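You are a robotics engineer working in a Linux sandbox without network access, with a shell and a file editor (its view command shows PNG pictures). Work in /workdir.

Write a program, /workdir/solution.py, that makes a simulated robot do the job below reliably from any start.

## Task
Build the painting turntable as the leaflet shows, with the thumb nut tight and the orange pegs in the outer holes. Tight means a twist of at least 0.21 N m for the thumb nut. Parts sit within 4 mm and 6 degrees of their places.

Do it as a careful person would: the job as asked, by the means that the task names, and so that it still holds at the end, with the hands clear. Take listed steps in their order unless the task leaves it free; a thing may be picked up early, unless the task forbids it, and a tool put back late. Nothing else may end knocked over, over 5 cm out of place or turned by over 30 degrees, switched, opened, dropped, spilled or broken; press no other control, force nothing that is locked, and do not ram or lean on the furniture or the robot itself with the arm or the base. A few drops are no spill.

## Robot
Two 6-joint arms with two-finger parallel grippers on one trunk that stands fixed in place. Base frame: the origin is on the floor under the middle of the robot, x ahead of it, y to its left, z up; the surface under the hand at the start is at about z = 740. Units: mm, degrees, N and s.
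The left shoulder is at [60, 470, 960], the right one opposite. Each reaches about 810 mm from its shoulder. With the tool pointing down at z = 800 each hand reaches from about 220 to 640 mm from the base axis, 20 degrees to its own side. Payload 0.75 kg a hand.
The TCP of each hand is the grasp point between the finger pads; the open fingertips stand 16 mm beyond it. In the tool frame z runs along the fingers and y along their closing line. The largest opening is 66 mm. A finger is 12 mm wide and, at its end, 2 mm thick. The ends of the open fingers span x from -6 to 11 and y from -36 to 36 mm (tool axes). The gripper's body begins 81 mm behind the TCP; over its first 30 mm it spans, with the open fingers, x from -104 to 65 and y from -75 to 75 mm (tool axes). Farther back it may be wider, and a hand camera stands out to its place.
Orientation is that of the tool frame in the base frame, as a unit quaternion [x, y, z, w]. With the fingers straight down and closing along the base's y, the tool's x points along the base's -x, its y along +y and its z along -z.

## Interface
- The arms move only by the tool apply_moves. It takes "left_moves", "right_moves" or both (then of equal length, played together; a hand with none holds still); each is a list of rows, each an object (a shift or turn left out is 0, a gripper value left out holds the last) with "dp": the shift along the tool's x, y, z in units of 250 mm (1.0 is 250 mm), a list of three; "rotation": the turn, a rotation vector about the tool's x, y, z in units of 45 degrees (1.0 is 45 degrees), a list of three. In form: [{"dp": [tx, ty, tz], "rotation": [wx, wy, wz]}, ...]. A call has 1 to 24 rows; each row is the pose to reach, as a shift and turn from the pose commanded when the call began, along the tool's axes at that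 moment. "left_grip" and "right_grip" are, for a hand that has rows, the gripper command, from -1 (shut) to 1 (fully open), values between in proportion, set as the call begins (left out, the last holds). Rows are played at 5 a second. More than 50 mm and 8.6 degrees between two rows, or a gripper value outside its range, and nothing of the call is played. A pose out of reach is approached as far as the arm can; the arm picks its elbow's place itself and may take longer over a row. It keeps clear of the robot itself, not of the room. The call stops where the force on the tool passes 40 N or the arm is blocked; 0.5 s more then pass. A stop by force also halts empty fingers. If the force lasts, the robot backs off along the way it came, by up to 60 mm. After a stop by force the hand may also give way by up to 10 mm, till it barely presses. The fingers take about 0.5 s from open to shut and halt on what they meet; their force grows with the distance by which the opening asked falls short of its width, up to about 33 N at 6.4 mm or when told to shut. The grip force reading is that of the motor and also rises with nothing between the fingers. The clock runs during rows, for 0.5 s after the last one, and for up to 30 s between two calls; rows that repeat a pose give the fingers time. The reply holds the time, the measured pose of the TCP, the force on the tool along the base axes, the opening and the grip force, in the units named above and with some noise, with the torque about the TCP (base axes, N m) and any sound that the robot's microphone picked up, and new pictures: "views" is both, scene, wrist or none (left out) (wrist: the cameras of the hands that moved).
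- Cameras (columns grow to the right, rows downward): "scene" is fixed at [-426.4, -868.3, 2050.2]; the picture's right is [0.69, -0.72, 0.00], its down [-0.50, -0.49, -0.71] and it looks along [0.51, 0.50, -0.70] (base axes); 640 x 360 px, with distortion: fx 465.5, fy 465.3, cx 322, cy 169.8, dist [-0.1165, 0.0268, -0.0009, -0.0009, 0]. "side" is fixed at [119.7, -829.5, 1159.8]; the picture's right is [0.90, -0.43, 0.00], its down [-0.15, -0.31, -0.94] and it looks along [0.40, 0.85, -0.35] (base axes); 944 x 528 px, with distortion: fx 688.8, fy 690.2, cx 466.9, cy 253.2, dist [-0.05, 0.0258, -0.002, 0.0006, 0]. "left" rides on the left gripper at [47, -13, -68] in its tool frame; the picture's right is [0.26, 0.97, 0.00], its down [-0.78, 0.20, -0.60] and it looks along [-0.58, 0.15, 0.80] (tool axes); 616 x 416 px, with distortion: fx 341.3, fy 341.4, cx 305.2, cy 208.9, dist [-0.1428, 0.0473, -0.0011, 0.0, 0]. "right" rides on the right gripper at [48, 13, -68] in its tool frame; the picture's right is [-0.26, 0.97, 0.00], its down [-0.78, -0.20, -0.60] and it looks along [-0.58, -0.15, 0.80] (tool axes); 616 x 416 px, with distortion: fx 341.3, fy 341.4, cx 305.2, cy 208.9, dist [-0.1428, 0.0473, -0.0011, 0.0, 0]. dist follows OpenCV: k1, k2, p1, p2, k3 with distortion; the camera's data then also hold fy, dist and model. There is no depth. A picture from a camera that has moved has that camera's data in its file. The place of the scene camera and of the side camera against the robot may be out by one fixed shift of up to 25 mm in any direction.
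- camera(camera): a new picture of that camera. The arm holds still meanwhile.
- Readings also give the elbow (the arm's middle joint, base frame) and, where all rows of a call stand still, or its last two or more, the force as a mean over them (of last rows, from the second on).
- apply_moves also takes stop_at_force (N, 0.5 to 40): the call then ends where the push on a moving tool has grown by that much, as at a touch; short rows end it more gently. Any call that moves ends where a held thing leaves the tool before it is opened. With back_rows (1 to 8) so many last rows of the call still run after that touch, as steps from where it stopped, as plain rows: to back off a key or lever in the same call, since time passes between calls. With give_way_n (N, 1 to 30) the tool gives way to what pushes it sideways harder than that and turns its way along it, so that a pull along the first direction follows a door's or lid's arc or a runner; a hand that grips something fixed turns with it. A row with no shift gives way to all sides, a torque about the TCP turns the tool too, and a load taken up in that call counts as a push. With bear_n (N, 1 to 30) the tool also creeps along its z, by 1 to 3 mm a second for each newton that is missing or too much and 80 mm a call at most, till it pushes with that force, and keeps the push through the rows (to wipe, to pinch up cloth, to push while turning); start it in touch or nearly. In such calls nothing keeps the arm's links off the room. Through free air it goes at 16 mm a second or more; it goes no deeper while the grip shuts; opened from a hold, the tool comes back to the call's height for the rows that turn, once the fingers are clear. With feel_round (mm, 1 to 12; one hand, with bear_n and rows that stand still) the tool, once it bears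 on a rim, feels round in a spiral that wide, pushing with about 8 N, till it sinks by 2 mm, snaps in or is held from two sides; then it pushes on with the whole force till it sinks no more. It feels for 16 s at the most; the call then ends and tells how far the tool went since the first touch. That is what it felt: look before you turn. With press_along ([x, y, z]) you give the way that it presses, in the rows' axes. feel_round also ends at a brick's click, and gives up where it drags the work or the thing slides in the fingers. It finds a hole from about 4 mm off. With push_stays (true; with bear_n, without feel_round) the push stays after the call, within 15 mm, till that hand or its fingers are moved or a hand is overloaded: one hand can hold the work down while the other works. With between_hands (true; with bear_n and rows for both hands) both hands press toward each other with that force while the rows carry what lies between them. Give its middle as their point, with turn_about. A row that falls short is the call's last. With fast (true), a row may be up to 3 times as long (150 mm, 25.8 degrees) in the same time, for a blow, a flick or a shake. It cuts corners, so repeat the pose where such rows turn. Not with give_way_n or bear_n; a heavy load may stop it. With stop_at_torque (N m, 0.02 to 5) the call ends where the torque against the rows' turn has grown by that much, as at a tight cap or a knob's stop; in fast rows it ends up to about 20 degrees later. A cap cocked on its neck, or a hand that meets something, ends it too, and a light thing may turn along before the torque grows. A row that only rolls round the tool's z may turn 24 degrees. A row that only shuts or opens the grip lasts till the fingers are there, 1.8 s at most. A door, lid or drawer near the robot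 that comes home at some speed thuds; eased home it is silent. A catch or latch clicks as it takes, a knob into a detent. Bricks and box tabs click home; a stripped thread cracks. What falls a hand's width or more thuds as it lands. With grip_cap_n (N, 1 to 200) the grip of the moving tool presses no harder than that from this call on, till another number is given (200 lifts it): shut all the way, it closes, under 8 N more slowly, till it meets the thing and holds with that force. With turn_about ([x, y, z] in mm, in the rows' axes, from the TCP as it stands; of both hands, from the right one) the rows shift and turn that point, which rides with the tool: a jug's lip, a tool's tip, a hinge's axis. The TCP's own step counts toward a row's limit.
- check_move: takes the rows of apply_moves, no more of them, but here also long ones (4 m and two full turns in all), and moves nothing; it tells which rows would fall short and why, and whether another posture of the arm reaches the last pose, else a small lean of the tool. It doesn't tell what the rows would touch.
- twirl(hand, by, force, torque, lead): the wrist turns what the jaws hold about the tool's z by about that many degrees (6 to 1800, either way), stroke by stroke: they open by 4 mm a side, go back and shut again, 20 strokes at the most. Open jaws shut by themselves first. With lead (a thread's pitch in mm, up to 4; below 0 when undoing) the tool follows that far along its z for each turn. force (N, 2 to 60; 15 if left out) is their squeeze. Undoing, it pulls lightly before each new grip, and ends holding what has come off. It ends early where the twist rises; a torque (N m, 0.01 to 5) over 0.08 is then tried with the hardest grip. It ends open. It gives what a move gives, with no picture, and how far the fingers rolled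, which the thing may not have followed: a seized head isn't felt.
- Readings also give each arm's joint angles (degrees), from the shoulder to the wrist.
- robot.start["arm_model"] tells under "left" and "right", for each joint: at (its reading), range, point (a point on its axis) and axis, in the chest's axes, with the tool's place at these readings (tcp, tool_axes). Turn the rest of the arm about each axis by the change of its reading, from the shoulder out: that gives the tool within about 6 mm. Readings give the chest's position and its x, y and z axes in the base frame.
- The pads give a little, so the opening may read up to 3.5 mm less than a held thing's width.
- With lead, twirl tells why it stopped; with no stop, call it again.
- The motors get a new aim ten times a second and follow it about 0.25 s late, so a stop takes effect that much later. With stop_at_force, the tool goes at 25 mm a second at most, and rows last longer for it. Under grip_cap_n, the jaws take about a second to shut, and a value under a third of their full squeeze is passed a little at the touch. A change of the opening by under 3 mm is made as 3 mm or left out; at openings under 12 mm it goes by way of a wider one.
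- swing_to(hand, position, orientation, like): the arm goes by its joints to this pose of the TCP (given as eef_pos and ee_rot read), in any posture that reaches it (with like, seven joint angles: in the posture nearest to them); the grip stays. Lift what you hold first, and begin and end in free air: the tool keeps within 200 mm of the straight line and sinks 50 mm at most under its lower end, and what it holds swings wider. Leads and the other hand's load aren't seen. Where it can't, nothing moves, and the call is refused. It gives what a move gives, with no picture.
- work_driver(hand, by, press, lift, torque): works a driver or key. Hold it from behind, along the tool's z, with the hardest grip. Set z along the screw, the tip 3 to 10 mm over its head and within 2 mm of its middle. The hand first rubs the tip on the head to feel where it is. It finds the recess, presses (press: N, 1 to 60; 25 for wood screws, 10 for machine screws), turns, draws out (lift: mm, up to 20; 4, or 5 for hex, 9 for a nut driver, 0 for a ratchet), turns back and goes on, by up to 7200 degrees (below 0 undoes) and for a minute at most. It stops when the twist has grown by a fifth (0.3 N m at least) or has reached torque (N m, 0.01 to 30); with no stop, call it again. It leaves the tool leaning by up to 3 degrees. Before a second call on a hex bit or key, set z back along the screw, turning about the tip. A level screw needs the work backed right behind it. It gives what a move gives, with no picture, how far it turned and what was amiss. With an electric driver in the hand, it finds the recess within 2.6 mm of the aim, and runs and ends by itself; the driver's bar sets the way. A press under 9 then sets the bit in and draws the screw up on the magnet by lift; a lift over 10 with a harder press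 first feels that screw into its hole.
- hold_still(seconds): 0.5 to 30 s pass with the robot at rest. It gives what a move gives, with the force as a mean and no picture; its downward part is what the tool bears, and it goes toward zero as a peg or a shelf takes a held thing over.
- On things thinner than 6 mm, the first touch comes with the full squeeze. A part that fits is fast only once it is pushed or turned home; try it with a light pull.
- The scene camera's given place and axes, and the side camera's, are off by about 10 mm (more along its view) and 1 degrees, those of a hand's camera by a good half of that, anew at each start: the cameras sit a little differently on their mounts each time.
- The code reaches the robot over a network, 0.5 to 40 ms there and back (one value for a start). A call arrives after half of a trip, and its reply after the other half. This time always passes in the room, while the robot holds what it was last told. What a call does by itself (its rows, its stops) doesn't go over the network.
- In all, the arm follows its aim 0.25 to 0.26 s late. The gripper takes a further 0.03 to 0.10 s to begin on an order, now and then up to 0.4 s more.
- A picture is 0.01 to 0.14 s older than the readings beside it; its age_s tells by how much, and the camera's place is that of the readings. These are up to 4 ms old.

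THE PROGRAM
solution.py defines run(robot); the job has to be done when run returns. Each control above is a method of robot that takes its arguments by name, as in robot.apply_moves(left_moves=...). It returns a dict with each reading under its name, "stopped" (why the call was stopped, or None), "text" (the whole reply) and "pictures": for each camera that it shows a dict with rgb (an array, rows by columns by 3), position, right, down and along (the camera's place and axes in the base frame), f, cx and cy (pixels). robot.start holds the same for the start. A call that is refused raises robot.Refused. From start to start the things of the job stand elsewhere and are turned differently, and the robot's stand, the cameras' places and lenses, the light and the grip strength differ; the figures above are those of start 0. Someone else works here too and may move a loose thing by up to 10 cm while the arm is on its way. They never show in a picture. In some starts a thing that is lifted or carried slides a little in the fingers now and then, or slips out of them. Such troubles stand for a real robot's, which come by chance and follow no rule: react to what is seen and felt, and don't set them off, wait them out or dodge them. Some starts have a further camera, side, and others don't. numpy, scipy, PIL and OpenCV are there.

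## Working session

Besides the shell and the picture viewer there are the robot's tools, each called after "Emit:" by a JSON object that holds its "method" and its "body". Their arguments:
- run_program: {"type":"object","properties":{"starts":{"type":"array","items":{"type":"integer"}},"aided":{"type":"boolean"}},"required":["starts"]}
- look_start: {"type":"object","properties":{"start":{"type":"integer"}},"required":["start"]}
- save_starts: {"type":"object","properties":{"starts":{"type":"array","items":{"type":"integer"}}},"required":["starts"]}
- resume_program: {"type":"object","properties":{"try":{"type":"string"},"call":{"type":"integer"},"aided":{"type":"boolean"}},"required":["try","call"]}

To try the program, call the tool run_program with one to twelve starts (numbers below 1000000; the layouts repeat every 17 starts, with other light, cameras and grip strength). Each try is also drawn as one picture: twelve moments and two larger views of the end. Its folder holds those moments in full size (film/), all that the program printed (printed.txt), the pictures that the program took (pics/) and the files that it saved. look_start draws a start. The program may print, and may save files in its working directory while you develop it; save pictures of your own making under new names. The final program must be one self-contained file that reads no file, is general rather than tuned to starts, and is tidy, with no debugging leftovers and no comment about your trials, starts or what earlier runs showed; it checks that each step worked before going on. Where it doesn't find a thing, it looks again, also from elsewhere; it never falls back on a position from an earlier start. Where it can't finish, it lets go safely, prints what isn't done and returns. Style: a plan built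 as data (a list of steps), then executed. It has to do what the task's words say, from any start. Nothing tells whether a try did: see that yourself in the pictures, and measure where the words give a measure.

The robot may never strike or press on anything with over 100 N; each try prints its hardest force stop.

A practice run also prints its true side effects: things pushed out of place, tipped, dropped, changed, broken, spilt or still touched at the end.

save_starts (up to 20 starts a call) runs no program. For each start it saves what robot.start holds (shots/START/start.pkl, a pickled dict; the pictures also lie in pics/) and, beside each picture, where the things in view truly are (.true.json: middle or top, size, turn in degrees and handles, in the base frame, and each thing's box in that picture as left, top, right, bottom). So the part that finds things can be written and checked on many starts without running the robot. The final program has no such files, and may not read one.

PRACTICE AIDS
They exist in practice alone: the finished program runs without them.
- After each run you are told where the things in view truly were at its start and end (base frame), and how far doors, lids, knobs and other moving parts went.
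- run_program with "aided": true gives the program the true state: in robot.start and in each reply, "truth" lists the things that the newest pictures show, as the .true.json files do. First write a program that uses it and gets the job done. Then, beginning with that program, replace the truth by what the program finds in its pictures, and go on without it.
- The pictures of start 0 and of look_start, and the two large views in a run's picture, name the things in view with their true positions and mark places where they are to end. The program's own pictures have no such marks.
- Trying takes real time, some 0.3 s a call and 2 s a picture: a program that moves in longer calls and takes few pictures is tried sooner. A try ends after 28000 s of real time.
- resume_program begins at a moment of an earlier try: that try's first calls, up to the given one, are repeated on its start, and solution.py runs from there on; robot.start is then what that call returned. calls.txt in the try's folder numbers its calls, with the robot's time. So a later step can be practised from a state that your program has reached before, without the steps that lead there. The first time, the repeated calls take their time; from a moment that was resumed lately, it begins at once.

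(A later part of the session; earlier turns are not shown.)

```bash
cd /workdir && cat src/e_calibration.py src/f_finding.py
```

```text
# ---------------------------------------------------------------- calibration

def carried(pose):
    """Takes a small step in a frame at this pose to the same step in the outer axes."""
    turned = pose[:3, :3]
    lever = np.radians(np.cross(at(pose), turned.T).T)
    return np.block([[turned, lever], [np.zeros((3, 3)), turned]])


class Calibration:
    """Finds each arm's joint offsets, camera mount and footing from the fingers and the base."""

    ARM_DOUBT = [1.2, 1.0, 1.0, 2.5, 2.5, 2.5] + [7.0, 7.0, 7.0, 0.8, 0.8, 0.8] + [1.0, 2.0, 0.6, 0.3, 0.35, 0.01]
    BASE_DOUBT = [60.0, 60.0, 2.0, 6.0]
    STRAY = np.array([0.35, 0.35, 0.35, 0.06, 0.06, 0.06])

    def __init__(self, arms):
        self.arms = arms
        self.given = [arm.mount.copy() for arm in arms]
        self.doubts = np.tile(self.ARM_DOUBT, len(arms))
        self.values = np.zeros(len(self.doubts))
        self.places = []
        self.sightings = {}

    def new_place(self, pose):
        """The base stands somewhere else from now on."""
        self.places.append(level(pose, TABLE + BASE_HEIGHT))
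        self.values = np.r_[self.values, np.zeros(4)]
        self.doubts = np.r_[self.doubts, self.BASE_DOUBT]

    @property
    def knows_base(self):
        return any(place is not None for _, _, place, _, _ in self.sightings.values())

    def base(self, place=-1, values=None):
        values = (self.values if values is None else values)[len(self.ARM_DOUBT) * len(self.arms):].reshape(-1, 4)
        return shift(*values[place, :3]) @ self.places[place] @ turn('z', values[place, 3])

    def note(self, key, picture, place, fit, stray):
        """Keeps where the camera was against the base (or the fingers: place None)."""
        to_camera = carried(inv(picture.pose) @ fit.pose)
        scatter = to_camera @ inv(fit.certainty + 1e-3 * np.eye(6)) @ to_camera.T
        weight = np.linalg.cholesky(inv(scatter + np.diag(stray ** 2))).T
        self.sightings[key] = (self.arms.index(picture.arm), picture.joints, place,
                               inv(picture.pose) @ fit.pose, weight)

    def see_fingers(self, pictures):
        arm = pictures[0].arm
        for picture in pictures:
            picture.place(hide_fingers=False)
            picture.pose = arm.mount.copy()
        pose = np.eye(4)
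        if arm.side not in self.sightings:
            shape, first = fingertips_shape(pictures[0].width), pictures[:1]
            for half, fineness in ((21.0, 1.5), (3.0, 0.5)):
                steps = grid(x=(half, fineness), y=(half, fineness))
                depths = [shift(z=z) @ pose for z in spread(half, 2 * fineness)]
                pose, _ = seek(shape, depths, first, steps, fineness, pivot=np.eye(4))
        views = [(picture, fingertips_shape(picture.width)) for picture in pictures]
        fit = refine(views, pose, [3, 3, 3, 1, 0.5, 1.5], pivot=pose, reach=1.5)
        if fit.match > 0.5:
            self.note(arm.side, pictures[0], None, fit, np.array([0.15, 0.15, 0.15, 0.2, 0.2, 0.1]))
            self.solve()
        for picture in pictures:
            picture.place()
        return fit.match > 0.5

    def see_base(self, picture, swing):
        """Fits the base, which may seem to be out by this many degrees."""
        picture.place()
        pose = self.base()
        while swing > 0.5:
            fineness = max(swing / 12, 0.2)
            steps = grid(rx=(swing, fineness), ry=(swing, fineness))
            middle = shift(*at(pose))
            depths = [between(middle, shift(*at(picture.pose)), share) @ inv(middle) @ pose @ turn('z', yaw)
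                      for share in spread(swing / 250, 0.02) for yaw in spread(swing / 2, 2.0)]
            pose, _ = seek(BASE, depths, [picture], steps, 5 * fineness, pivot=picture.pose)
            doubt = [10, 10, 10, swing / 2, swing / 2, swing / 2]
            pose = refine([(picture, BASE)], pose, doubt, pivot=pose, reach=10 * fineness).pose
            swing /= 4
        fit = refine([(picture, BASE)], pose, [5, 5, 5, 2, 2, 2], pivot=pose, reach=2.5)
        self.sightings.pop(tuple(picture.joints), None)
        if fit.good(0.6, 0.25):
            self.note(tuple(picture.joints), picture, len(self.places) - 1, fit, self.STRAY)
            self.solve()
        return fit

    def agrees(self, picture):
        misses = dict(zip(self.sightings, self.misses(self.values)))
        return norm(misses.get(tuple(picture.joints), np.inf)) < 6.5

    def see_white(self, pictures):
        points = put(self.base(), cuboid(spread(75, 30), spread(75, 30), [0]))
        colours = [sample(picture.rgb, picture.project(points[picture.in_view(points)])[None])[0]
                   for picture in pictures if picture.in_view(points).any()]
        colours = np.vstack(colours).astype(float)
        colours = colours[colours.max(1) <= np.percentile(colours.max(1), 40)]
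        pictures[0].arm.white = colours.mean(0) * 1.05

    def settings(self, values):
        """For each arm its joints' offsets, its camera's mount and its footing."""
        for arm, given, own in zip(self.arms, self.given, np.split(values, [18, 36])):
            yield own[:6], given @ motion(own[6:12]), shift(*arm.shoulder) @ motion(own[12:]) @ shift(*-arm.shoulder)

    def misses(self, values):
        result, settings = [], list(self.settings(values))
        for index, joints, place, seen, weight in self.sightings.values():
            offsets, camera, footing = settings[index]
            if place is not None:
                tool = footing @ self.arms[index].chain(joints + offsets)[-1]
                camera = inv(self.base(place, values)) @ tool @ camera
            result.append(weight @ step_of(seen @ camera))
        return np.array(result)

    def solve(self):
        for _ in range(2):
            misses = self.misses(self.values)
            slopes = np.stack([(self.misses(self.values + 0.01 * nudge) - misses) / 0.01
                               for nudge in np.eye(len(self.values))], 2)
            change = np.zeros(len(self.values))
            for tolerance in (1e6, 100, 30, 10, 4, 4):
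                trust = 1 / (1 + np.square(misses + slopes @ change).mean(1) / tolerance)
                normal = np.einsum('n,nij,nik->jk', trust, slopes, slopes) + np.diag(self.doubts ** -2)
                pull = np.einsum('n,nij,ni->j', trust, slopes, misses) + self.values / self.doubts ** 2
                change = -np.linalg.solve(normal, pull)
            self.values = self.values + change
        for arm, setting in zip(self.arms, self.settings(self.values)):
            arm.offsets, arm.mount, arm.footing = setting


# ---------------------------------------------------------------- the parts

def turns(period, step):
    return [turn('z', angle) for angle in np.arange(0, period, step)]


@dataclass(eq=False)
class Kind:
    """How parts of one kind are found and held."""
    shape: Shape
    count: int
    side: str          # the arm on whose side they lie
    top: float         # the height at which their colour shows from above
    patch: tuple       # the length and width of that patch
    stances: list      # the ways in which one may rest on the table under the patch
    alike: list = ()   # the turns after which it is the same
    grips: list = ()   # its width between the fingers, and where their tips come down to, facing along y
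    far_grips: list = ()   # further ones, good enough to draw it nearer
    holes: tuple = ()  # where along its x it can be raked nearer with the fingertips
    feet: tuple = ((0, 0, 0),)   # the points that must enter its seat


AS_IS = [np.eye(4)]
ROUND = turns(360, 15)
FLIPPED = shift(z=ARM_HEIGHT) @ turn('x', 180)
PEG_LYING = shift(z=8.9) @ turn('y', 98.5) @ shift(z=-PEG_HEIGHT / 2)
POST_LYING = shift(z=10) @ turn('y', 90) @ shift(z=-POST_HEIGHT / 2)

STRIPS = Kind(STRIP, 1, 'right', STRIP_HEIGHT, (190, 40), AS_IS)
CROSS_ARMS = Kind(CROSS_ARM, 2, 'right', ARM_HEIGHT, (170, 22), AS_IS + [FLIPPED], turns(360, 180),
                  [(ARM_WIDTH, side @ shift(-34, 0, 2.5)) for side in AS_IS + [FLIPPED]],
                  [(ARM_WIDTH, side @ shift(-60, 0, 2.5)) for side in AS_IS + [FLIPPED]], (-OUTER_HOLE, OUTER_HOLE))
HUBS = Kind(HUB, 1, 'right', HUB_BODY, (58, 58), turns(90, 10), turns(360, 90),
            [(58, yaw @ shift(z=10)) for yaw in turns(90, 15)],
            [(8, yaw @ shift(z=HUB_BODY + 10)) for yaw in turns(90, 15)])
BEARINGS = Kind(BEARING, 1, 'right', 9, (25, 25), AS_IS, ROUND, [(30, shift(z=1.5))], holes=(0,))
NUTS = Kind(NUT, 1, 'right', NUT_HEIGHT, (31, 31), turns(30, 10), turns(360, 30),
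            [(NUT_WIDTH, shift(-TIP[0], 0, 4))], holes=(0,))
PEGS = Kind(PEG, 4, 'right', 20, (18, 18), AS_IS + [shift(z=7)] + [yaw @ PEG_LYING for yaw in turns(360, 20)],
            ROUND, [(13, shift(z=PEG_COLLAR + 4.5))],
            [(PEG_HEIGHT, shift(3, 0, PEG_HEIGHT / 2) @ turn('y', -90) @ turn('z', yaw)) for yaw in (90, -90)])
PANELS = Kind(PANEL, 4, 'left', 8 + PANEL_HEIGHT, (188, 5), [shift(z=8)], turns(360, 180),
              [(3, shift(x, 0, PANEL_HEIGHT - 22)) for x in (0, -25)], feet=((-92, 0, 0), (92, 0, 0)))
POSTS = Kind(POST, 4, 'left', POST_HEIGHT, (20, 20), turns(90, 10), turns(360, 90),
             [(20, shift(z=POST_HEIGHT - 25))],
             [(20 * np.abs(yaw[0]).sum(), yaw @ shift(z=POST_HEIGHT - 15)) for yaw in turns(90, 15)])
KINDS = {kind.shape: kind for kind in (STRIPS, CROSS_ARMS, HUBS, BEARINGS, NUTS, PEGS, PANELS, POSTS)}
TURNING = (HUB, CROSS_ARM, NUT, PEG)

# How parts may come to rest after a fall: a post on its side, or the others on the base.
FALLEN = [replace(POSTS, top=20, patch=(POST_HEIGHT, 20), stances=[POST_LYING])]
FALLEN += [replace(kind, top=kind.top + BASE_HEIGHT, stances=[lifted(pose, BASE_HEIGHT) for pose in kind.stances])
           for kind in (CROSS_ARMS, BEARINGS, NUTS, PEGS)]


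@dataclass(eq=False)
class Thing:
    shape: Shape
    pose: np.ndarray
    fitted: bool = False

    @property
    def kind(self):
        return KINDS[self.shape]

    @property
    def middle(self):
        return put(self.pose, (self.shape.skin.min(0) + self.shape.skin.max(0)) / 2)


def joined(things):
    """Several things as one, in the axes of the first."""
    shape = Shape('joined')
    for thing in things:
        shape.join(thing.shape, inv(things[0].pose) @ thing.pose)
    return Thing(shape, things[0].pose)


class Bench:
    """What is known to stand on the table."""

    def __init__(self):
        self.base = Thing(BASE, np.eye(4), fitted=True)
        self.things = [self.base, Thing(STAND, shift(z=TABLE))]

    def loose(self, shape):
        return [thing for thing in self.things if thing.shape is shape and not thing.fitted]

    def fitted(self, shape):
        """In the order in which they were fitted."""
        return [thing for thing in self.things if thing.shape is shape and thing.fitted]

    def add_fitted(self, thing, pose):
        self.things.remove(thing)
        self.things.append(thing)
        thing.pose, thing.fitted = pose, True

    def move_base(self, pose):
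        change = pose @ inv(self.base.pose)
        for thing in self.things:
            if thing.fitted:
                thing.pose = change @ thing.pose

    def spin(self, degrees):
        """The hub has turned, with all that it carries."""
        change = self.base.pose @ turn('z', degrees) @ inv(self.base.pose)
        for thing in self.turning():
            thing.pose = change @ thing.pose

    def turning(self):
        return [thing for shape in TURNING for thing in self.fitted(shape)]

    def standing(self):
        return [self.base] + self.fitted(POST)

    def solids(self, *without):
        """All that can hide a thing from a camera."""
        return np.vstack([NO_SOLIDS] + [thing.shape.solids_at(thing.pose) for thing in self.things
                                        if thing not in without and thing.shape is not RACK])

    def clearance(self, shape, pose, without=(), further=()):
        """How near a shape at this pose comes to the things on the table."""
        gap = FAR
        for thing in [*self.things, *further]:
            if thing not in without:
                relative = inv(thing.pose) @ pose
                gap = min(gap, thing.shape.gap_to(shape.points_at(relative)),
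                          shape.gap_to(thing.shape.points_at(inv(relative))))
        return gap


# ---------------------------------------------------------------- finding things

CELL = 2.0
AREAS = {'right': ((200, 840), (-560, 170)), 'left': ((200, 860), (90, 560))}


def patch_filter(patch, yaw):
    """Answers to a patch of this size and turn that stands out from its surroundings."""
    offsets = np.arange(-(patch[0] // 4) - 6, patch[0] // 4 + 7) * CELL
    x, y, _ = np.abs(put(turn('z', -yaw), cuboid(offsets, offsets, [0]))).T
    outside = np.hypot(x, y) - patch[0] / 2
    if patch[0] != patch[1]:
        outside = np.maximum(x - patch[0] / 2, y - patch[1] / 2)
    inner, rim = outside <= 0, (outside > 2) & (outside < 10)
    return np.float32(inner / inner.sum() - rim / rim.sum()).reshape(len(offsets), -1)


def candidates(kind, pictures, known):
    """The likeliest places of a kind, from its colour as seen from above."""
    xs, ys = [np.arange(*span, CELL) for span in AREAS[kind.side]]
    points = np.dstack(np.meshgrid(xs, ys, [TABLE + kind.top], indexing='ij'))
    total, weight = 0.0, 0.05
    for picture in pictures:
        unexplained = np.ones_like(picture.free)
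        for thing in known:
            if thing.shape.colour == kind.shape.colour and thing.shape is not kind.shape:
                cover(unexplained, picture.project(thing.shape.points_at(thing.pose)))
        pixels = picture.project(points)
        sharpness = (300 / norm(points - at(picture.pose), axis=2)) ** 4
        sharpness *= sample(cv2.erode(unexplained, np.ones((5, 5))), pixels)
        total = total + sharpness * sample(picture.colour(kind.shape.colour), pixels)
        weight = weight + sharpness * sample(picture.free, pixels)
    plan = np.float32(total / weight)
    yaws = [0] if kind.patch[0] == kind.patch[1] else np.arange(0, 180, min(4, kind.patch[1] / 2))
    best, best_yaw = np.full(plan.shape, -1.0), np.zeros(plan.shape)
    for yaw in yaws:
        answer = cv2.filter2D(plan, -1, patch_filter(kind.patch, yaw))
        best_yaw[answer > best] = yaw
        best = np.maximum(best, answer)
    for _ in range(kind.count + 4):
        cell = np.unravel_index(best.argmax(), best.shape)
        if best[cell] < 0.1:
            return
        place = shift(*points[cell][:2], TABLE) @ turn('z', best_yaw[cell])
        local = np.abs(put(inv(place), points))
        best[(local[..., 0] < kind.patch[0] / 2 + 8) & (local[..., 1] < kind.patch[1] / 2 + 8)] = -1
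        yield place


def best_views(shape, pose, pictures, others, count=4):
    def worth(picture):
        sight = Sight(picture, shape, pose, others)
        return sight.weights.sum() / max(sight.whole, 1) * picture.scale(at(pose))
    return sorted(pictures, key=worth, reverse=True)[:count]


RESTING = [3, 3, 1, 0.01, 0.01, 5]


def examine(shape, stances, pictures, others, half, swing=4.0, doubt=RESTING):
    """The best fit of a resting thing within half mm and swing degrees of one of the stances."""
    def steps(pose, half, swing, fineness):
        if shape in (BEARING, PEG) and abs(pose[2, 2]) > 0.9:
            swing = 0.0
        return grid(x=(half, fineness), y=(half, fineness), rz=(swing, 100 / span * fineness))

    span = shape.span_at(stances[0])
    pictures = best_views(shape, stances[0], pictures, others)
    rough = sorted((seek(shape, [pose], pictures, steps(pose, half, swing, 2.0), 2.0, others)
                    for pose in stances), key=lambda found: -found[1])
    fits = []
    for pose, score in rough[:3]:
        if score > 0.8 * rough[0][1] or not fits:
            pose, _ = seek(shape, [pose], pictures, steps(pose, 3, 500 / span, 1.0), 1.0, others)
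            fits.append(refine([(picture, shape) for picture in pictures], pose, doubt, others, reach=1.5))
    return max(fits, key=lambda fit: (fit.match + 0.3 * fit.tint) * min(1, fit.seen / 0.4))


def side_up(pose, pictures, others):
    """The pose of a cross arm, notch up or down as the edges across its top tell."""
    pose = pose if pose[2, 2] > 0 else pose @ FLIPPED
    _, score = seek(NOTCH, [pose], best_views(NOTCH, pose, pictures, others), grid(x=(1.5, 0.5)), 1.0, others)
    note('  notch', score)  # dbg
    return pose if score > 0.12 else pose @ FLIPPED


def find(kind, pictures, bench):
    """Adds the missing parts of a kind to the bench; returns places that may hide more."""
    doubtful = []
    for place in candidates(kind, pictures, bench.things):
        known = [thing for thing in bench.things if thing.shape is kind.shape]
        if len(known) == kind.count:
            break
        spot = at(place) + UP * (kind.top - 2)
        if any(thing.shape.gap_to(put(inv(thing.pose), [spot])) < 6 for thing in known):
            continue
        others = bench.solids()
        stances = [place @ stance for stance in kind.stances]
        stances = [pose for pose in stances if distance_to(others, Thing(kind.shape, pose).middle[None]) > 0]
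        if stances:
            swing = 4.0 if kind.patch[0] != kind.patch[1] else 0.0
            fit = examine(kind.shape, stances, pictures, others, 8.0, swing)
            if kind.shape is CROSS_ARM:
                fit.pose = side_up(fit.pose, pictures, others)
            fit.pose[2, 3] = min(stances, key=lambda pose: norm((pose - fit.pose)[2] * (9, 9, 9, 1)))[2, 3]
            thing = Thing(kind.shape, fit.pose)
            note('  find', kind.shape.name, fit)  # dbg
            if fit.good(0.56, 0.3, 0.3) and all(norm(thing.middle - other.middle) > 14 for other in known):
                bench.things.append(thing)
            elif fit.tint > 0.3:
                doubtful.append((fit.match + 0.3 * fit.tint, spot))
    return [spot for _, spot in sorted(doubtful, key=lambda entry: -entry[0])]


def find_leaflet(pictures, bench):
    middle = shift(165, 0, 6 - BASE_HEIGHT) @ bench.base.pose
    pictures = best_views(LEAFLET, middle, pictures, bench.solids(), 6)
    pose, _ = seek(LEAFLET, [shift(y=y) @ middle for y in spread(100, 50)], pictures,
                   grid(x=(48, 4), y=(28, 4), rz=(9, 1.5)), 4.0, bench.solids())
    return refine([(picture, LEAFLET) for picture in pictures], pose, [5, 5, 1, 0.01, 1, 3],
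                  bench.solids(), reach=5.0)
```

```bash
cd /workdir && cat src/g_handling.py
```

```text
# ---------------------------------------------------------------- handling things

PINCH = np.array([3.2, 0.0, 13.0])
TILTS = (0, 12, -12, 24, -24, 36, -36, 44, -44, 49, -49, -53, -57, -62)
LYING_TILTS = tuple(sign * tilt for tilt in range(42, 155, 14) for sign in (1, -1))
HOVER = 50.0
SURVEY = {'right': [(320, -40), (330, -260), (330, -470), (560, -480), (720, -440), (720, -240), (540, -260)],
          'left': [(680, 250), (700, 400), (560, 320), (430, 390), (430, 200)]}


def hold_at(spot, tilt):
    """The tool's pose in a part's axes, with its lowest corner at the spot's height."""
    rise = 2.8 * np.cos(np.radians(tilt)) + 5.0 * abs(np.sin(np.radians(tilt)))
    return spot @ shift(z=rise) @ turn('y', tilt) @ DOWN @ shift(*-PINCH)


def view_pose(arm, point, azimuth, slant, distance, roll, pitch=0.0):
    """The tool's pose from which the camera sees a point, pitch degrees away from the fingers."""
    camera = (shift(*point) @ turn('z', -arm.sign * azimuth) @ turn('y', -slant) @ DOWN
              @ turn('z', 90 - arm.sign * roll) @ shift(z=-distance) @ turn('x', -pitch))
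    return camera @ inv(arm.mount)


@dataclass
class Load:
    thing: Thing
    pose: np.ndarray   # in the tool's axes
    width: float       # the opening that was read when it was taken


@dataclass
class Grasp:
    cost: float
    tool: np.ndarray
    width: float
    opening: float


class Hands:
    """Moves the arms clear of things, and takes and sets down parts."""

    def __init__(self, robot):
        self.arms = {side: Arm(robot, side) for side in ('right', 'left')}
        self.bench = Bench()

    def other(self, arm):
        return self.arms['left' if arm.side == 'right' else 'right']

    # -- getting about

    def bodies(self, arm, pose):
        """The hand and its load at a pose."""
        loads = [Thing(arm.load.thing.shape, pose @ arm.load.pose)] if arm.load else []
        return [Thing(arm.hand, pose)] + loads

    def hiding(self, arm, *without):
        """All that can hide the given things from a camera while this arm is at work."""
        held = [arm.load.thing] if arm.load else []
        bodies = self.bodies(arm, arm.pose)[:1 if set(held) & set(without) else 2]
        return np.vstack([self.bench.solids(*held, *without)] + [body.shape.solids_at(body.pose) for body in bodies])

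    def room(self, arm, pose, further=()):
        """How near the hand and its load come to anything at this pose."""
        other = self.other(arm)
        without = [hand.load.thing for hand in (arm, other) if hand.load]
        further = [*self.bodies(other, other.pose), *further]
        return min(min(self.bench.clearance(body.shape, body.pose, without, further),
                       put(body.pose, body.shape.skin)[:, 2].min() - TABLE) for body in self.bodies(arm, pose))

    def raised(self, arm, pose, height):
        """Joint angles above a pose, drawn toward the shoulder as far as the reach needs."""
        lowest = at(pose)[2] - 16
        if arm.load:
            lowest = min(lowest, put(pose @ arm.load.pose, arm.load.thing.shape.skin)[:, 2].min())
        pose = lifted(pose, max(0.0, height - lowest))
        inward = unit((arm.shoulder - at(pose)) * (1, 1, 0))
        for distance in range(0, 200, 8):
            joints = arm.joints_for(shift(*inward * distance) @ pose, slack=4.0)
            if joints is not None:
                return joints
        return arm.joints_for(self.rest_pose(arm))

    def routes(self, arm, pose):
        """Ways to a pose, as joint angles to pass: ever higher ones, then with the hand drawn in."""
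        for height in (0, 800, 870, 900, 950):
            yield [self.raised(arm, end, height) for end in (arm.pose, pose)]
        folded = arm.joints_for(self.rest_pose(arm))[1:]
        for height in (900, 0):
            first, last = [self.raised(arm, end, height) for end in (arm.pose, pose)]
            yield [first, np.r_[first[0], folded], np.r_[last[0], folded], last]

    def travel(self, arm, pose):
        """Goes to a pose by the first way that keeps well clear of everything."""
        goal, ends = arm.needed(pose), np.array([at(arm.pose), at(pose)])
        enough = min(25.0, 0.85 * self.room(arm, arm.pose), 0.85 * self.room(arm, pose))

        def spare(joints, pace):
            tool = arm.pose_at(joints)
            under_way = pace > 20 and norm(ends - at(tool), axis=1).min() > 60
            return self.room(arm, tool) - (25.0 if under_way else enough)

        best = -np.inf, None
        for route in self.routes(arm, pose):
            legs = list(zip([arm.joints] + route, route + [goal], [20.0] + [42.0] * (len(route) - 1) + [20.0]))
            legs = [leg for leg in legs if np.abs(leg[1] - leg[0]).max() > 0.05] or legs[-1:]
            least = min(spare(joints, pace) for start, end, pace in legs for joints in arm.rows_to(start, end, 25.0))
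            best = max(best, (least, legs), key=lambda entry: entry[0])
            if least >= 0:
                break
        note('  travel', arm.side, len(best[1]), round(best[0], 1), round(enough, 1))  # dbg
        if best[0] < -20:
            raise Trouble('there is no free way for the %s hand' % arm.side)
        arm.follow([leg[1] for leg in best[1]], [leg[2] for leg in best[1]])
        arm.free_height = at(pose)[2]

    def rest_pose(self, arm):
        point = np.array([250, arm.sign * 440, 1020])
        return shift(*point) @ turn('z', bearing_of(point - arm.shoulder)) @ DOWN

    def park(self, arm):
        if not arm.station and norm(at(arm.pose) - at(self.rest_pose(arm))) > 30:
            self.travel(arm, self.rest_pose(arm))

    def use(self, side):
        arm = self.arms[side]
        self.park(self.other(arm))
        return arm

    def stay(self, arm):
        """The hand remains where it is, as a thing that the other must keep clear of."""
        arm.station = Thing(arm.hand, arm.pose)
        self.bench.things.append(arm.station)

    def dismiss(self, arm):
        if arm.station:
            self.bench.things.remove(arm.station)
        arm.station = None

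    def suits(self, arm, pose):
        return arm.joints_for(pose, slack=-2.0) is not None and self.room(arm, pose) > 20

    def views_of(self, arm, point, distance):
        """Reachable poses from which to look at a point, each from another side."""
        radial = -arm.sign * bearing_of(point - arm.shoulder)
        for swing, least, roll in ((0, 0, 150), (50, 25, 60), (-50, 25, 150), (0, 35, 0), (110, 20, -90)):
            for slant in range(least, 61, 5):
                pose = view_pose(arm, point, radial + swing, slant, distance, roll)
                if self.suits(arm, pose):
                    yield pose
                    break

    def lookout(self, arm, tool, clear):
        """A pose a little back from a grasp, with a good view of it."""
        pose = lifted(tool, clear + 5) @ shift(z=-25)
        return pose if arm.joints_for(pose) is not None and self.room(arm, pose) > 10 else lifted(tool, HOVER)

    def look_from(self, arm, pose):
        self.travel(arm, pose)
        return arm.look()

    # -- choosing grasps

    def rate(self, arm, tool, width, without, rise=HOVER):
        """The cost of opening or shutting the fingers at this pose, and the best opening."""
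        joints = [arm.joints_for(lifted(tool, height), slack=-2.0) for height in (0, rise)]
        if joints[0] is None or joints[1] is None or abs(tool[2, 1]) > 0.3:
            return None
        if np.abs(joints[1] - joints[0]).max() > 40:
            return None
        strain = ((max(0, 56 - joints[1][2]) / 9) ** 2 + max(0, 40 - min(joints[0][4], joints[1][4])) / 6
                  + abs(joints[0][5]) / 400)
        best = None
        for spare in (22, 12):
            opening = min(round(width + spare), round(WIDEST))
            hand = hand_shape(opening)
            gap = min(self.bench.clearance(hand, lifted(tool, height), without) for height in (4, 20, rise))
            gap = min(gap, put(tool, hand.skin[hand.skin[:, 2] < -10])[:, 2].min() - TABLE + 1)
            cost = strain + 25 / max(gap, 0.1) + 10 / spare
            if gap > 2.0 and (best is None or cost < best.cost):
                best = Grasp(cost, tool, width, opening)
            if gap > 8:
                break
        return best

    def cheapest(self, arm, tools, width, without, rise=HOVER):
        rated = [self.rate(arm, tool, width, without, rise) for tool in tools]
        return min(filter(None, rated), key=lambda grasp: grasp.cost, default=None)

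    def choose_grasp(self, arm, thing, places, tilts=TILTS, rise=HOVER, grips=None):
        """The best way to take a thing so that it can be let go at one of the places."""
        best = None
        for tilt, (width, spot) in itertools.product(tilts, grips or thing.kind.grips):
            hold = hold_at(spot, tilt)
            if (best and abs(tilt) / 8 + 3 > best.cost) or (places[0] @ hold)[2, 2] > 0:
                continue
            take = self.cheapest(arm, [thing.pose @ same @ hold for same in thing.kind.alike], width, (thing,))
            leave = take and self.cheapest(arm, [place @ hold for place in places], width, (thing,), rise)
            if leave:
                take.cost += leave.cost + (abs(tilt) + abs(spot[0, 3])) / 8
                if best is None or take.cost < best.cost:
                    best = take
        return best

    # -- finding things

    def missing(self, side):
        return [kind for kind in KINDS.values() if kind.side == side
                and sum(thing.shape is kind.shape for thing in self.bench.things) < kind.count]

    def survey(self, arm):
        """Looks the arm's side of the table over until all its parts are known."""
        pictures = []
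        for sweep in range(3):
            for x, y in SURVEY[arm.side]:
                views = list(self.views_of(arm, np.array([x, y, TABLE + 10]), 340))
                if views:
                    pictures.append(self.look_from(arm, views[sweep % len(views)]))
            for kinds in (KINDS.values(), [*KINDS.values(), *FALLEN]):
                doubtful = [spot for kind in kinds if KINDS[kind.shape] in self.missing(arm.side)
                            for spot in find(kind, pictures, self.bench)[:2]]
                if not self.missing(arm.side):
                    return
                for spot in doubtful:
                    for pose in list(self.views_of(arm, spot, 200))[sweep:sweep + 2]:
                        pictures.append(self.look_from(arm, pose))
            pictures = pictures[-10:]
        note('missing', [kind.shape.name for kind in self.missing(arm.side)])  # dbg

    def see_again(self, thing, pictures, half, yaws=AS_IS):
        """Measures a resting thing anew; False if it is not there."""
        others = self.bench.solids(thing)
        fit = examine(thing.shape, [thing.pose @ yaw for yaw in yaws], pictures, others, half)
        note('  see', thing.shape.name, fit, 'moved', (at(fit.pose) - at(thing.pose)).round(1))  # dbg
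        snap('see ' + thing.shape.name, pictures[-1], [(thing.shape, fit.pose)], others)  # dbg
        if fit.sure(0.15):
            thing.pose = fit.pose
        return fit.sure(0.15)

    def lose(self, thing):
        """Forgets where a part was and gives up the present try."""
        self.bench.things.remove(thing)
        raise Trouble('the %s was not where it had been' % thing.shape.name)

    # -- taking and letting go

    def take(self, arm, thing, places, *how):
        """Takes a part in a way that lets it be brought to one of the places."""
        for _ in range(3):
            grasp = self.choose_grasp(arm, thing, places, *how)
            if grasp is None:
                raise Trouble('there is no way to take the %s' % thing.shape.name)
            hold, before = inv(thing.pose) @ grasp.tool, thing.pose
            note('  grasp', thing.shape.name, thing.pose, 'tool', grasp.tool, 'cost', grasp.cost, 'opening', grasp.opening)  # dbg
            clear = thing.shape.points_at(thing.pose)[:, 2].max() - put(grasp.tool, PINCH)[2] + 8
            arm.grip(grasp.opening + 20)
            pictures = [self.look_from(arm, self.lookout(arm, grasp.tool, clear))]
            if not self.see_again(thing, pictures, 10):
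                self.lose(thing)
            if norm(at(thing.pose) - at(before)) < 8:
                break
        arm.settle(lifted(thing.pose @ hold, clear), 1.0)
        if not self.see_again(thing, pictures + [arm.look()], 4):
            self.lose(thing)
        arm.grip(grasp.opening)
        arm.peck(thing.pose @ hold, clear - 8)
        error = step_of(inv(arm.pose) @ thing.pose @ hold)
        arm.grip(0)
        note('  shut', arm.width, arm.reply[arm.side + '_gripper_force'], 'error', error)  # dbg
        if not 0.65 * grasp.width - 1 < arm.width < grasp.width + 2.5:
            self.let_go(arm, grasp.opening)
            self.lose(thing)
        arm.load = Load(thing, motion(error * (1, 0, 1, 0, 1, 0)) @ inv(hold), arm.width)
        self.rise(arm, 40)
        self.see_load(arm, [arm.look()])

    def rise(self, arm, height):
        """Goes straight up, as far as the arm reaches."""
        start = arm.pose
        arm.goal = arm.joints.copy()
        for number, step in enumerate(np.linspace(8, height, max(0, int(np.ceil((height - 8) / 18))) + 1)):
            if arm.joints_for(lifted(start, step), slack=1.5) is not None:
                arm.steer(lifted(start, step), 0.3 if number else 0.0)

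    def see_load(self, arm, pictures):
        """Measures how the part sits between the fingers, where it may slide and swing."""
        load, shape, tool = arm.load, arm.load.thing.shape, pictures[0].tool
        pivot, pose = tool @ shift(*PINCH), tool @ load.pose
        views, doubt = [(picture, shape) for picture in pictures], [1.5, 0.3, 1.0, 0.5, 2, 0.5]
        others = self.hiding(arm, load.thing) if pictures[1:] else NO_SOLIDS
        fit = refine(views, pose, doubt, others, pivot, 1.2)
        swung = [pivot @ turn('y', angle) @ inv(pivot) @ pose for angle in spread(18, 6)]
        found, _ = seek(shape, swung, pictures, grid(x=(6, 1), z=(8, 1), ry=(3, 1.5)), 1.0, others, pivot)
        slid = refine(views, found, doubt, others, pivot, 1.0)
        note('  load', shape.name, fit, 'change', step_of(inv(pivot) @ fit.pose @ inv(pose) @ pivot), 'or', slid.match, step_of(inv(pivot) @ slid.pose @ inv(pose) @ pivot).round(1), 'width', arm.width)  # dbg
        if 1 - slid.match + 0.01 * lean_of(inv(pose) @ slid.pose) < 0.8 * (1 - fit.match):
            fit = slid
        snap('load ' + shape.name, pictures[-1], [(shape, fit.pose)], others)  # dbg
        if fit.sure(0.05):
            load.pose = inv(tool) @ fit.pose

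    def let_go(self, arm, opening):
        """Opens the fingers and draws them straight up."""
        if arm.load:
            arm.load.thing.pose = arm.pose @ arm.load.pose
        arm.load = None
        arm.grip(opening)
        self.rise(arm, 40)

    def best_place(self, arm, places, rise=HOVER):
        """Of these poses for the load, the one that the hand has most room for."""
        thing = arm.load.thing
        grasp = self.cheapest(arm, [place @ inv(arm.load.pose) for place in places], arm.load.width, (thing,), rise)
        if grasp is None:
            raise Trouble('the %s cannot be brought to its place' % thing.shape.name)
        return grasp.tool @ arm.load.pose, grasp.opening

    def set_down(self, arm, places):
        place, opening = self.best_place(arm, places)
        tool, thing = place @ inv(arm.load.pose), arm.load.thing
        self.travel(arm, lifted(tool, 25))
        arm.settle(lifted(tool, 7), 1.2)
        arm.peck(lifted(tool, -2), 5)
        self.let_go(arm, opening)
        thing.pose = place
        self.see_again(thing, [arm.look()], 6, POSTS.stances if thing.shape is POST else AS_IS)
```

```bash
cd /workdir && cat src/h_building.py src/j_plan.py
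```

```text
# ---------------------------------------------------------------- getting ready

# Views of the base: azimuth, slant, distance and the camera's roll.
FAR_VIEWS = [(30, 40, 340, 0), (20, 58, 380, 30), (0, 45, 300, 0), (80, 30, 300, 150), (140, 15, 230, -90),
             (100, 45, 300, -90), (60, 45, 380, -90), (60, 15, 230, -90), (-20, 45, 380, 120)]
NEAR_VIEWS = [(60, 20, 260, 0), (60, 5, 230, 150), (120, 30, 230, -90), (0, 30, 230, 60), (60, 10, 230, -90)]
BASE_SEARCH = [(550, 0), (550, 150), (550, -150), (420, 80), (420, -80)]    # where the cameras are aimed in turn
WORK_X, WORK_YAW = 332.0, -7.0    # turned so, its far side faces the left arm a little
LIFT = 9.0    # N with which the hand bears the base while it slides
LAST_STRETCH = 9    # steps of 7 mm
RAKE = 55.0


class Preparer(Hands):
    """Calibrates the hands, finds the parts and brings the base into reach."""

    def __init__(self, robot):
        super().__init__(robot)
        self.calibration = Calibration(list(self.arms.values()))
        self.search = itertools.cycle(BASE_SEARCH)

    # -- calibrating

    def look_at_base(self, arm, views, swings):
        pictures, swings = [], list(swings)
        for view in views:
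            pose = view_pose(arm, at(self.bench.base.pose), *view)
            if arm.joints_for(pose) is not None and self.room(arm, pose) > 20:
                pictures.append(self.look_from(arm, pose))
                if arm.side not in self.calibration.sightings:
                    arm.grip(30)
                    self.calibration.see_fingers([pictures[-1], arm.look()])
                    arm.grip(WIDEST)
                fit = self.calibration.see_base(pictures[-1], swings[0])
                note('  base', arm.side, view, fit)  # dbg
                if fit.good(0.6, 0.25) and swings[1:]:
                    swings.pop(0)
                self.bench.move_base(self.calibration.base())
        for picture in pictures:
            if not self.calibration.agrees(picture):
                self.calibration.see_base(picture, 1.0)
        self.bench.move_base(self.calibration.base())
        note('calibrated', arm.side, self.bench.base.pose, arm.offsets, np.sqrt((self.calibration.misses(self.calibration.values) ** 2).mean(1)))  # dbg
        if sum(map(self.calibration.agrees, pictures)) < 3:
            raise Trouble('the %s camera does not find the base' % arm.side)
        return pictures

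    def calibrate(self):
        if not self.calibration.knows_base:
            self.calibration.new_place(shift(*next(self.search)))
            self.bench.move_base(self.calibration.base())
        pictures = []
        for side in self.arms:
            own = self.look_at_base(self.use(side), FAR_VIEWS, (14, 8, 6, 6, 4, 3))
            self.calibration.see_fingers(own)
            self.calibration.see_white(own)
            pictures += own
        for picture in pictures:
            picture.place()
        self.bench.move_base(self.calibration.base())
        self.bench.things.append(Thing(LEAFLET, find_leaflet(pictures, self.bench).pose))

    def find_parts(self):
        for side in ('left', 'right'):
            self.survey(self.use(side))
        if PANELS in self.missing('left'):
            raise Trouble('the rack with the panels is not seen')
        panels = self.bench.loose(PANEL)
        middle = np.mean([at(panel.pose) for panel in panels], 0)
        self.bench.things.append(Thing(RACK, shift(*middle[:2], TABLE) @ turn('z', yaw_of(panels[0].pose))))
        for thing in self.bench.things: note('thing', thing.shape.name, thing.pose)  # dbg

    # -- measuring the work

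    def see_work(self, picture, half, seen=0.25):
        """Measures where the base stands, within half mm of its last place."""
        base, standing = self.bench.base, self.bench.standing()
        frame, others = joined(standing), self.bench.solids(*standing)
        poses = [shift(x, y) @ frame.pose @ turn('z', yaw) for yaw in spread(10 + half / 8, 10)
                 for x, y in itertools.product(spread(half - 10, 34), repeat=2)]
        pose, _ = seek(frame.shape, poses, [picture], grid(x=(18, 3), y=(18, 3), rz=(5, 1.3)), 3.0, others)
        fit = refine([(picture, frame.shape)], pose, [4, 4, 1, 0.01, 0.01, 2], others, reach=4.0)
        note('  work', fit, 'was', base.pose)  # dbg
        snap('work', picture, [(frame.shape, fit.pose)], others)  # dbg
        if fit.good(0.6, seen):
            self.bench.move_base(level(fit.pose, at(base.pose)[2]))
        return fit.good(0.6, seen)

    def see_cross(self, picture, swing, others, offset=np.eye(4)):
        """Measures how the hub is turned, with all that it carries."""
        cross, axis = joined(self.bench.turning()), offset @ self.bench.base.pose
        cross.pose = offset @ cross.pose
        turned = [axis @ turn('z', angle) @ inv(axis) @ cross.pose for angle in spread(swing, 4)]
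        pose, _ = seek(cross.shape, turned, [picture], grid(rz=(2, 0.7), x=(2, 1), y=(2, 1)), 1.0, others, axis)
        fit = refine([(picture, cross.shape)], pose, [1, 1, 1, 0.3, 0.3, 3], others, axis, 1.5)
        note('  cross', fit, 'spin', wrap(yaw_of(fit.pose) - yaw_of(cross.pose)))  # dbg
        snap('cross', picture, [(cross.shape, fit.pose)], others)  # dbg
        if fit.good(0.5, 0.05):
            self.bench.spin(wrap(yaw_of(fit.pose) - yaw_of(cross.pose)))
        return fit.good(0.5, 0.05)

    def look_at_work(self, arm):
        """Measures where the base stands and how the hub is turned."""
        turning = self.bench.turning()
        arm.grip(WIDEST)
        for distance, half in ((230, 10), (350, 110)):
            for view in self.views_of(arm, put(self.bench.base.pose, UP * 30), distance):
                picture = self.look_from(arm, view)
                if self.see_work(picture, half):
                    if not turning or self.see_cross(picture, 44, self.bench.solids(*turning)):
                        return
        raise Trouble('the base and what it carries are not seen')

    # -- moving the base

    def way_gap(self, thing, way):
        """How near a thing lies to the way that the base is slid along."""
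        points = thing.shape.points_at(thing.pose) * (1, 1, 0)
        return min(BASE.gap_to(put(inv(pose), points) * (1, 1, 0) - UP) for pose in way)

    def plan_way(self):
        """Poses of the base from where it is to where both arms reach all of it."""
        start = self.bench.base.pose
        fixed = [thing for thing in self.bench.things if thing.shape in (RACK, PANEL, POST)]
        for y in range(45, -21, -5):
            goal, bend = shift(WORK_X, y, at(start)[2]) @ turn('z', WORK_YAW), start.copy()
            bend[:2, 3] = np.minimum(at(start)[:2], (WORK_X + 85, y))
            way = [between(a, b, share) for a, b in ((start, bend), (bend, goal))
                   for share in np.linspace(0, 1, int(apart(a, b) / 7) + 2)[1:]]
            if all(self.way_gap(thing, way[::-2]) > min(12, self.way_gap(thing, [start]) - 1) for thing in fixed):
                break
        return way

    def free_places(self, arm, thing):
        """Poses for a thing, resting as it does, on a free spot near the arm."""
        drop = TABLE - put(thing.pose, thing.shape.skin)[:, 2].min()
        resting = turn('z', -yaw_of(thing.pose)) @ shift(*-thing.middle[:2], drop) @ thing.pose
        spots = [shift(x, arm.sign * y) for x in range(270, 500, 25) for y in range(175, 480, 25)]
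        around = block_shape('', (-45, 45), (-45, 45), (0, 30), 15.0)

        def worth(spot):
            gap = self.bench.clearance(around, lifted(spot, TABLE), (thing,))
            return gap - norm(at(spot)[:2] - (380, arm.sign * 250)) / 30
        spot = max(spots, key=worth)
        return [spot @ yaw @ resting for yaw in ROUND]

    def rake(self, arm, thing):
        """Draws a flat part a little nearer, with the shut fingertips in one of its holes."""
        top, best = put(thing.pose, thing.shape.skin)[:, 2].max(), (np.inf, None)
        for hole, swing, tilt in itertools.product(thing.kind.holes, spread(40, 10), range(20, 57, 4)):
            point = np.r_[put(thing.pose, (hole, 0, 0))[:2], top]
            outward = shift(*point) @ turn('z', bearing_of(point - arm.shoulder) + swing)
            ends = [hold_at(outward @ shift(-distance), -tilt) for distance in (0, RAKE)]
            grasps = [self.rate(arm, tool, 0, (thing,)) for tool in ends]
            if all(grasps):
                gap = self.bench.clearance(thing.shape, ends[1] @ inv(ends[0]) @ thing.pose, (thing,))
                best = min(best, (sum(grasp.cost for grasp in grasps) - gap / 5, ends), key=lambda entry: entry[0])
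        if best[1] is None:
            raise Trouble('there is no way to take the %s' % thing.shape.name)
        start, end = best[1]
        note('  rake', thing.pose, start, end, best[0])  # dbg
        hold = inv(thing.pose) @ start
        arm.grip(WIDEST)
        if not self.see_again(thing, [self.look_from(arm, lifted(start, HOVER))], 10):
            self.lose(thing)
        arm.grip(0)
        arm.settle(lifted(thing.pose @ hold, 10), 1.0)
        arm.peck(lifted(thing.pose @ hold, -2), 4)
        for share in np.linspace(0, 1, 7):
            arm.steer(lifted(between(thing.pose @ hold, end, share), -2), force=-2 * UP)
        self.rise(arm, 40)
        arm.grip(WIDEST)
        self.bench.things.remove(thing)
        self.survey(arm)

    def move_aside(self, arm, thing, places):
        """Brings a part to one of the places; one that cannot be gripped only comes nearer."""
        usual = TILTS if abs(thing.pose[2, 2]) > 0.5 else LYING_TILTS
        for tilts, grips in ((usual, thing.kind.grips), (TILTS, thing.kind.far_grips)):
            if grips and self.choose_grasp(arm, thing, places, tilts, HOVER, grips):
                self.take(arm, thing, places, tilts, HOVER, grips)
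                return self.set_down(arm, places)
        return self.rake(arm, thing)

    def clear_way(self):
        way = self.plan_way()
        note('way', way[-1])  # dbg
        for _ in range(12):
            things = [thing for shape in (BEARING, *TURNING) for thing in self.bench.loose(shape)
                      if self.way_gap(thing, way) < min(18, self.way_gap(thing, [self.bench.base.pose]) - 2)]
            if not things:
                return
            arm = self.use('right')
            self.move_aside(arm, things[0], self.free_places(arm, things[0]))
        raise Trouble('the way of the base does not get clear')

    def take_pin(self, arm, way):
        """Grips the base by its pin, in a way that suits all of its way."""
        base, best = self.bench.base, (np.inf, None)
        for tilt, yaw in itertools.product(range(12, 58, 4), range(-15, 90, 8)):
            hold, cost = turn('z', yaw) @ hold_at(shift(z=5), -tilt), tilt / 8
            for pose in [base.pose] + way[::-6]:
                grasp = cost < best[0] and self.rate(arm, pose @ hold, PIN_WIDTH, (base,))
                cost = max(cost, tilt / 8 + grasp.cost) if grasp else np.inf
            best = min(best, (cost, hold), key=lambda entry: entry[0])
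        if best[1] is None:
            raise Trouble('the pin of the base is out of reach')
        tool = base.pose @ best[1]
        note('hold', tool)  # dbg
        arm.grip(PIN_WIDTH + 24)
        self.travel(arm, lifted(tool, HOVER))
        arm.settle(lifted(tool, PIN_HEIGHT), 1.0)
        arm.peck(tool, PIN_HEIGHT - 8)
        arm.grip(0)
        note('  shut', arm.width)  # dbg

    def drag(self, arm, way):
        """Bears most of the base's weight by its pin and slides it along the way."""
        base = self.bench.base
        hold, pull = inv(base.pose) @ arm.pose, unit(at(way[-1]) - at(base.pose)) * 1.5
        for share in (0.5, 1.0):
            arm.steer(base.pose @ hold, force=share * (pull + UP * LIFT))
        for pose in way + way[-1:] * 3:
            for _ in range(12):
                if abs(arm.width - PIN_WIDTH) > 2.5:
                    raise Trouble('the pin of the base is not between the fingers')
                arm.steer(pose @ hold, force=pull + UP * LIFT)
                self.bench.move_base(level(arm.pose @ inv(hold), at(pose)[2]))
                lag = at(pose) - at(base.pose)
                pull += 0.06 * lag
                note('    drag', base.pose, lag, pull, (arm.command - arm.joints).round(1), arm.force, arm.width, arm.pose @ inv(hold))  # dbg
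                if norm(lag) < 12:
                    break
            else:
                raise Trouble('the base does not slide')
        arm.relax()
        note('dragged', base.pose)  # dbg

    def draw_base(self):
        """The last stretch gets a new, steeper grip, which keeps the hand clear of the robot's stand."""
        arm, base = self.use('right'), self.bench.base
        for attempt in range(5):
            self.look_at_work(arm)
            way = self.plan_way()
            if apart(way[-1], base.pose) < 12 + 3 * attempt:
                return
            if len(way) > 2 * LAST_STRETCH:
                way = way[:-LAST_STRETCH]
            self.take_pin(arm, way)
            self.drag(arm, way)
            self.let_go(arm, PIN_WIDTH + 24)
        raise Trouble('the base does not get to its place')

    def measure_base(self):
        self.calibration.new_place(self.bench.base.pose)
        for side in self.arms:
            arm = self.use(side)
            arm.grip(WIDEST)
            self.look_at_base(arm, NEAR_VIEWS, (4, 2))


# ---------------------------------------------------------------- the plan

SOCKET_DEPTH = 16.0
POST_TILTS = (0, -12, 12, -24, -36, -46)
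ON_BASE, ON_HUB = (BASE, 0), (HUB, 0)
STUD = HUB_HEIGHT - HUB_BODY
NUT_SEAT = Seat(NUT, ON_HUB, shift(z=HUB_BODY + ARM_HEIGHT), STUD - ARM_HEIGHT, (0,))
PLAN = [
    ('calibrate the hands', Builder.calibrate),
    ('find the parts', Builder.find_parts),
    ('clear the way of the base', Builder.clear_way),
    ('draw the base nearer', Builder.draw_base),
    ('measure the base', Builder.measure_base),
    ('fit the bearing', Builder.fit, Seat(BEARING, ON_BASE, shift(), PIN_HEIGHT)),
    ('fit the hub', Builder.fit, Seat(HUB, ON_BASE, shift(z=BEARING_HEIGHT), PIN_HEIGHT - BEARING_HEIGHT)),
    ('fit the lower cross arm', Builder.fit, Seat(CROSS_ARM, ON_HUB, shift(z=HUB_BODY), STUD)),
    ('fit the upper cross arm', Builder.fit,
     Seat(CROSS_ARM, ON_HUB, shift(z=HUB_BODY) @ turn('z', 90) @ FLIPPED, STUD - ARM_HEIGHT / 2)),
    ('hold the cross', Builder.hold_cross),
    ('start the thumb nut', Builder.start_nut, NUT_SEAT),
    ('tighten the thumb nut', Builder.tighten_nut, NUT_SEAT),
    ('let go of the cross', Builder.free_cross),
    ('measure the cross', Builder.measure_cross),
    *[('fit peg %d' % number, Builder.fit,
       Seat(PEG, (CROSS_ARM, bar), (FLIPPED if bar else shift()) @ shift(end * OUTER_HOLE, 0, ARM_HEIGHT - PEG_PIN),
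            PEG_PIN, push=2.0))
      for number, (bar, end) in enumerate(itertools.product((0, 1), (1, -1)), 1)],
    ('square the cross with the base', Builder.square_cross),
    *[('fit post %d' % number, Builder.fit,
       Seat(POST, ON_BASE, shift(x * SOCKETS, y * SOCKETS, -SOCKET_DEPTH), SOCKET_DEPTH, POST_TILTS))
      for number, (x, y) in enumerate([(1, -1), (-1, -1), (1, 1), (-1, 1)], 1)],
    *[('fit panel %d' % number, Builder.fit,
       Seat(PANEL, ON_BASE, turn('z', yaw) @ shift(0, -SOCKETS), POST_HEIGHT - SOCKET_DEPTH, TILTS[:11]))
      for number, yaw in enumerate([0, 90, 270, 180], 1)],
    ('look the turntable over', Builder.inspect),
]


def run(robot):
    builder = Builder(robot)
    done = len(list(itertools.takewhile(builder.carry_out, PLAN)))
    builder.stand_clear()
    if done < len(PLAN):
        print('Not done: ' + '; '.join(step[0] for step in PLAN[done:]))
    else:
        print('The turntable is built.')
```

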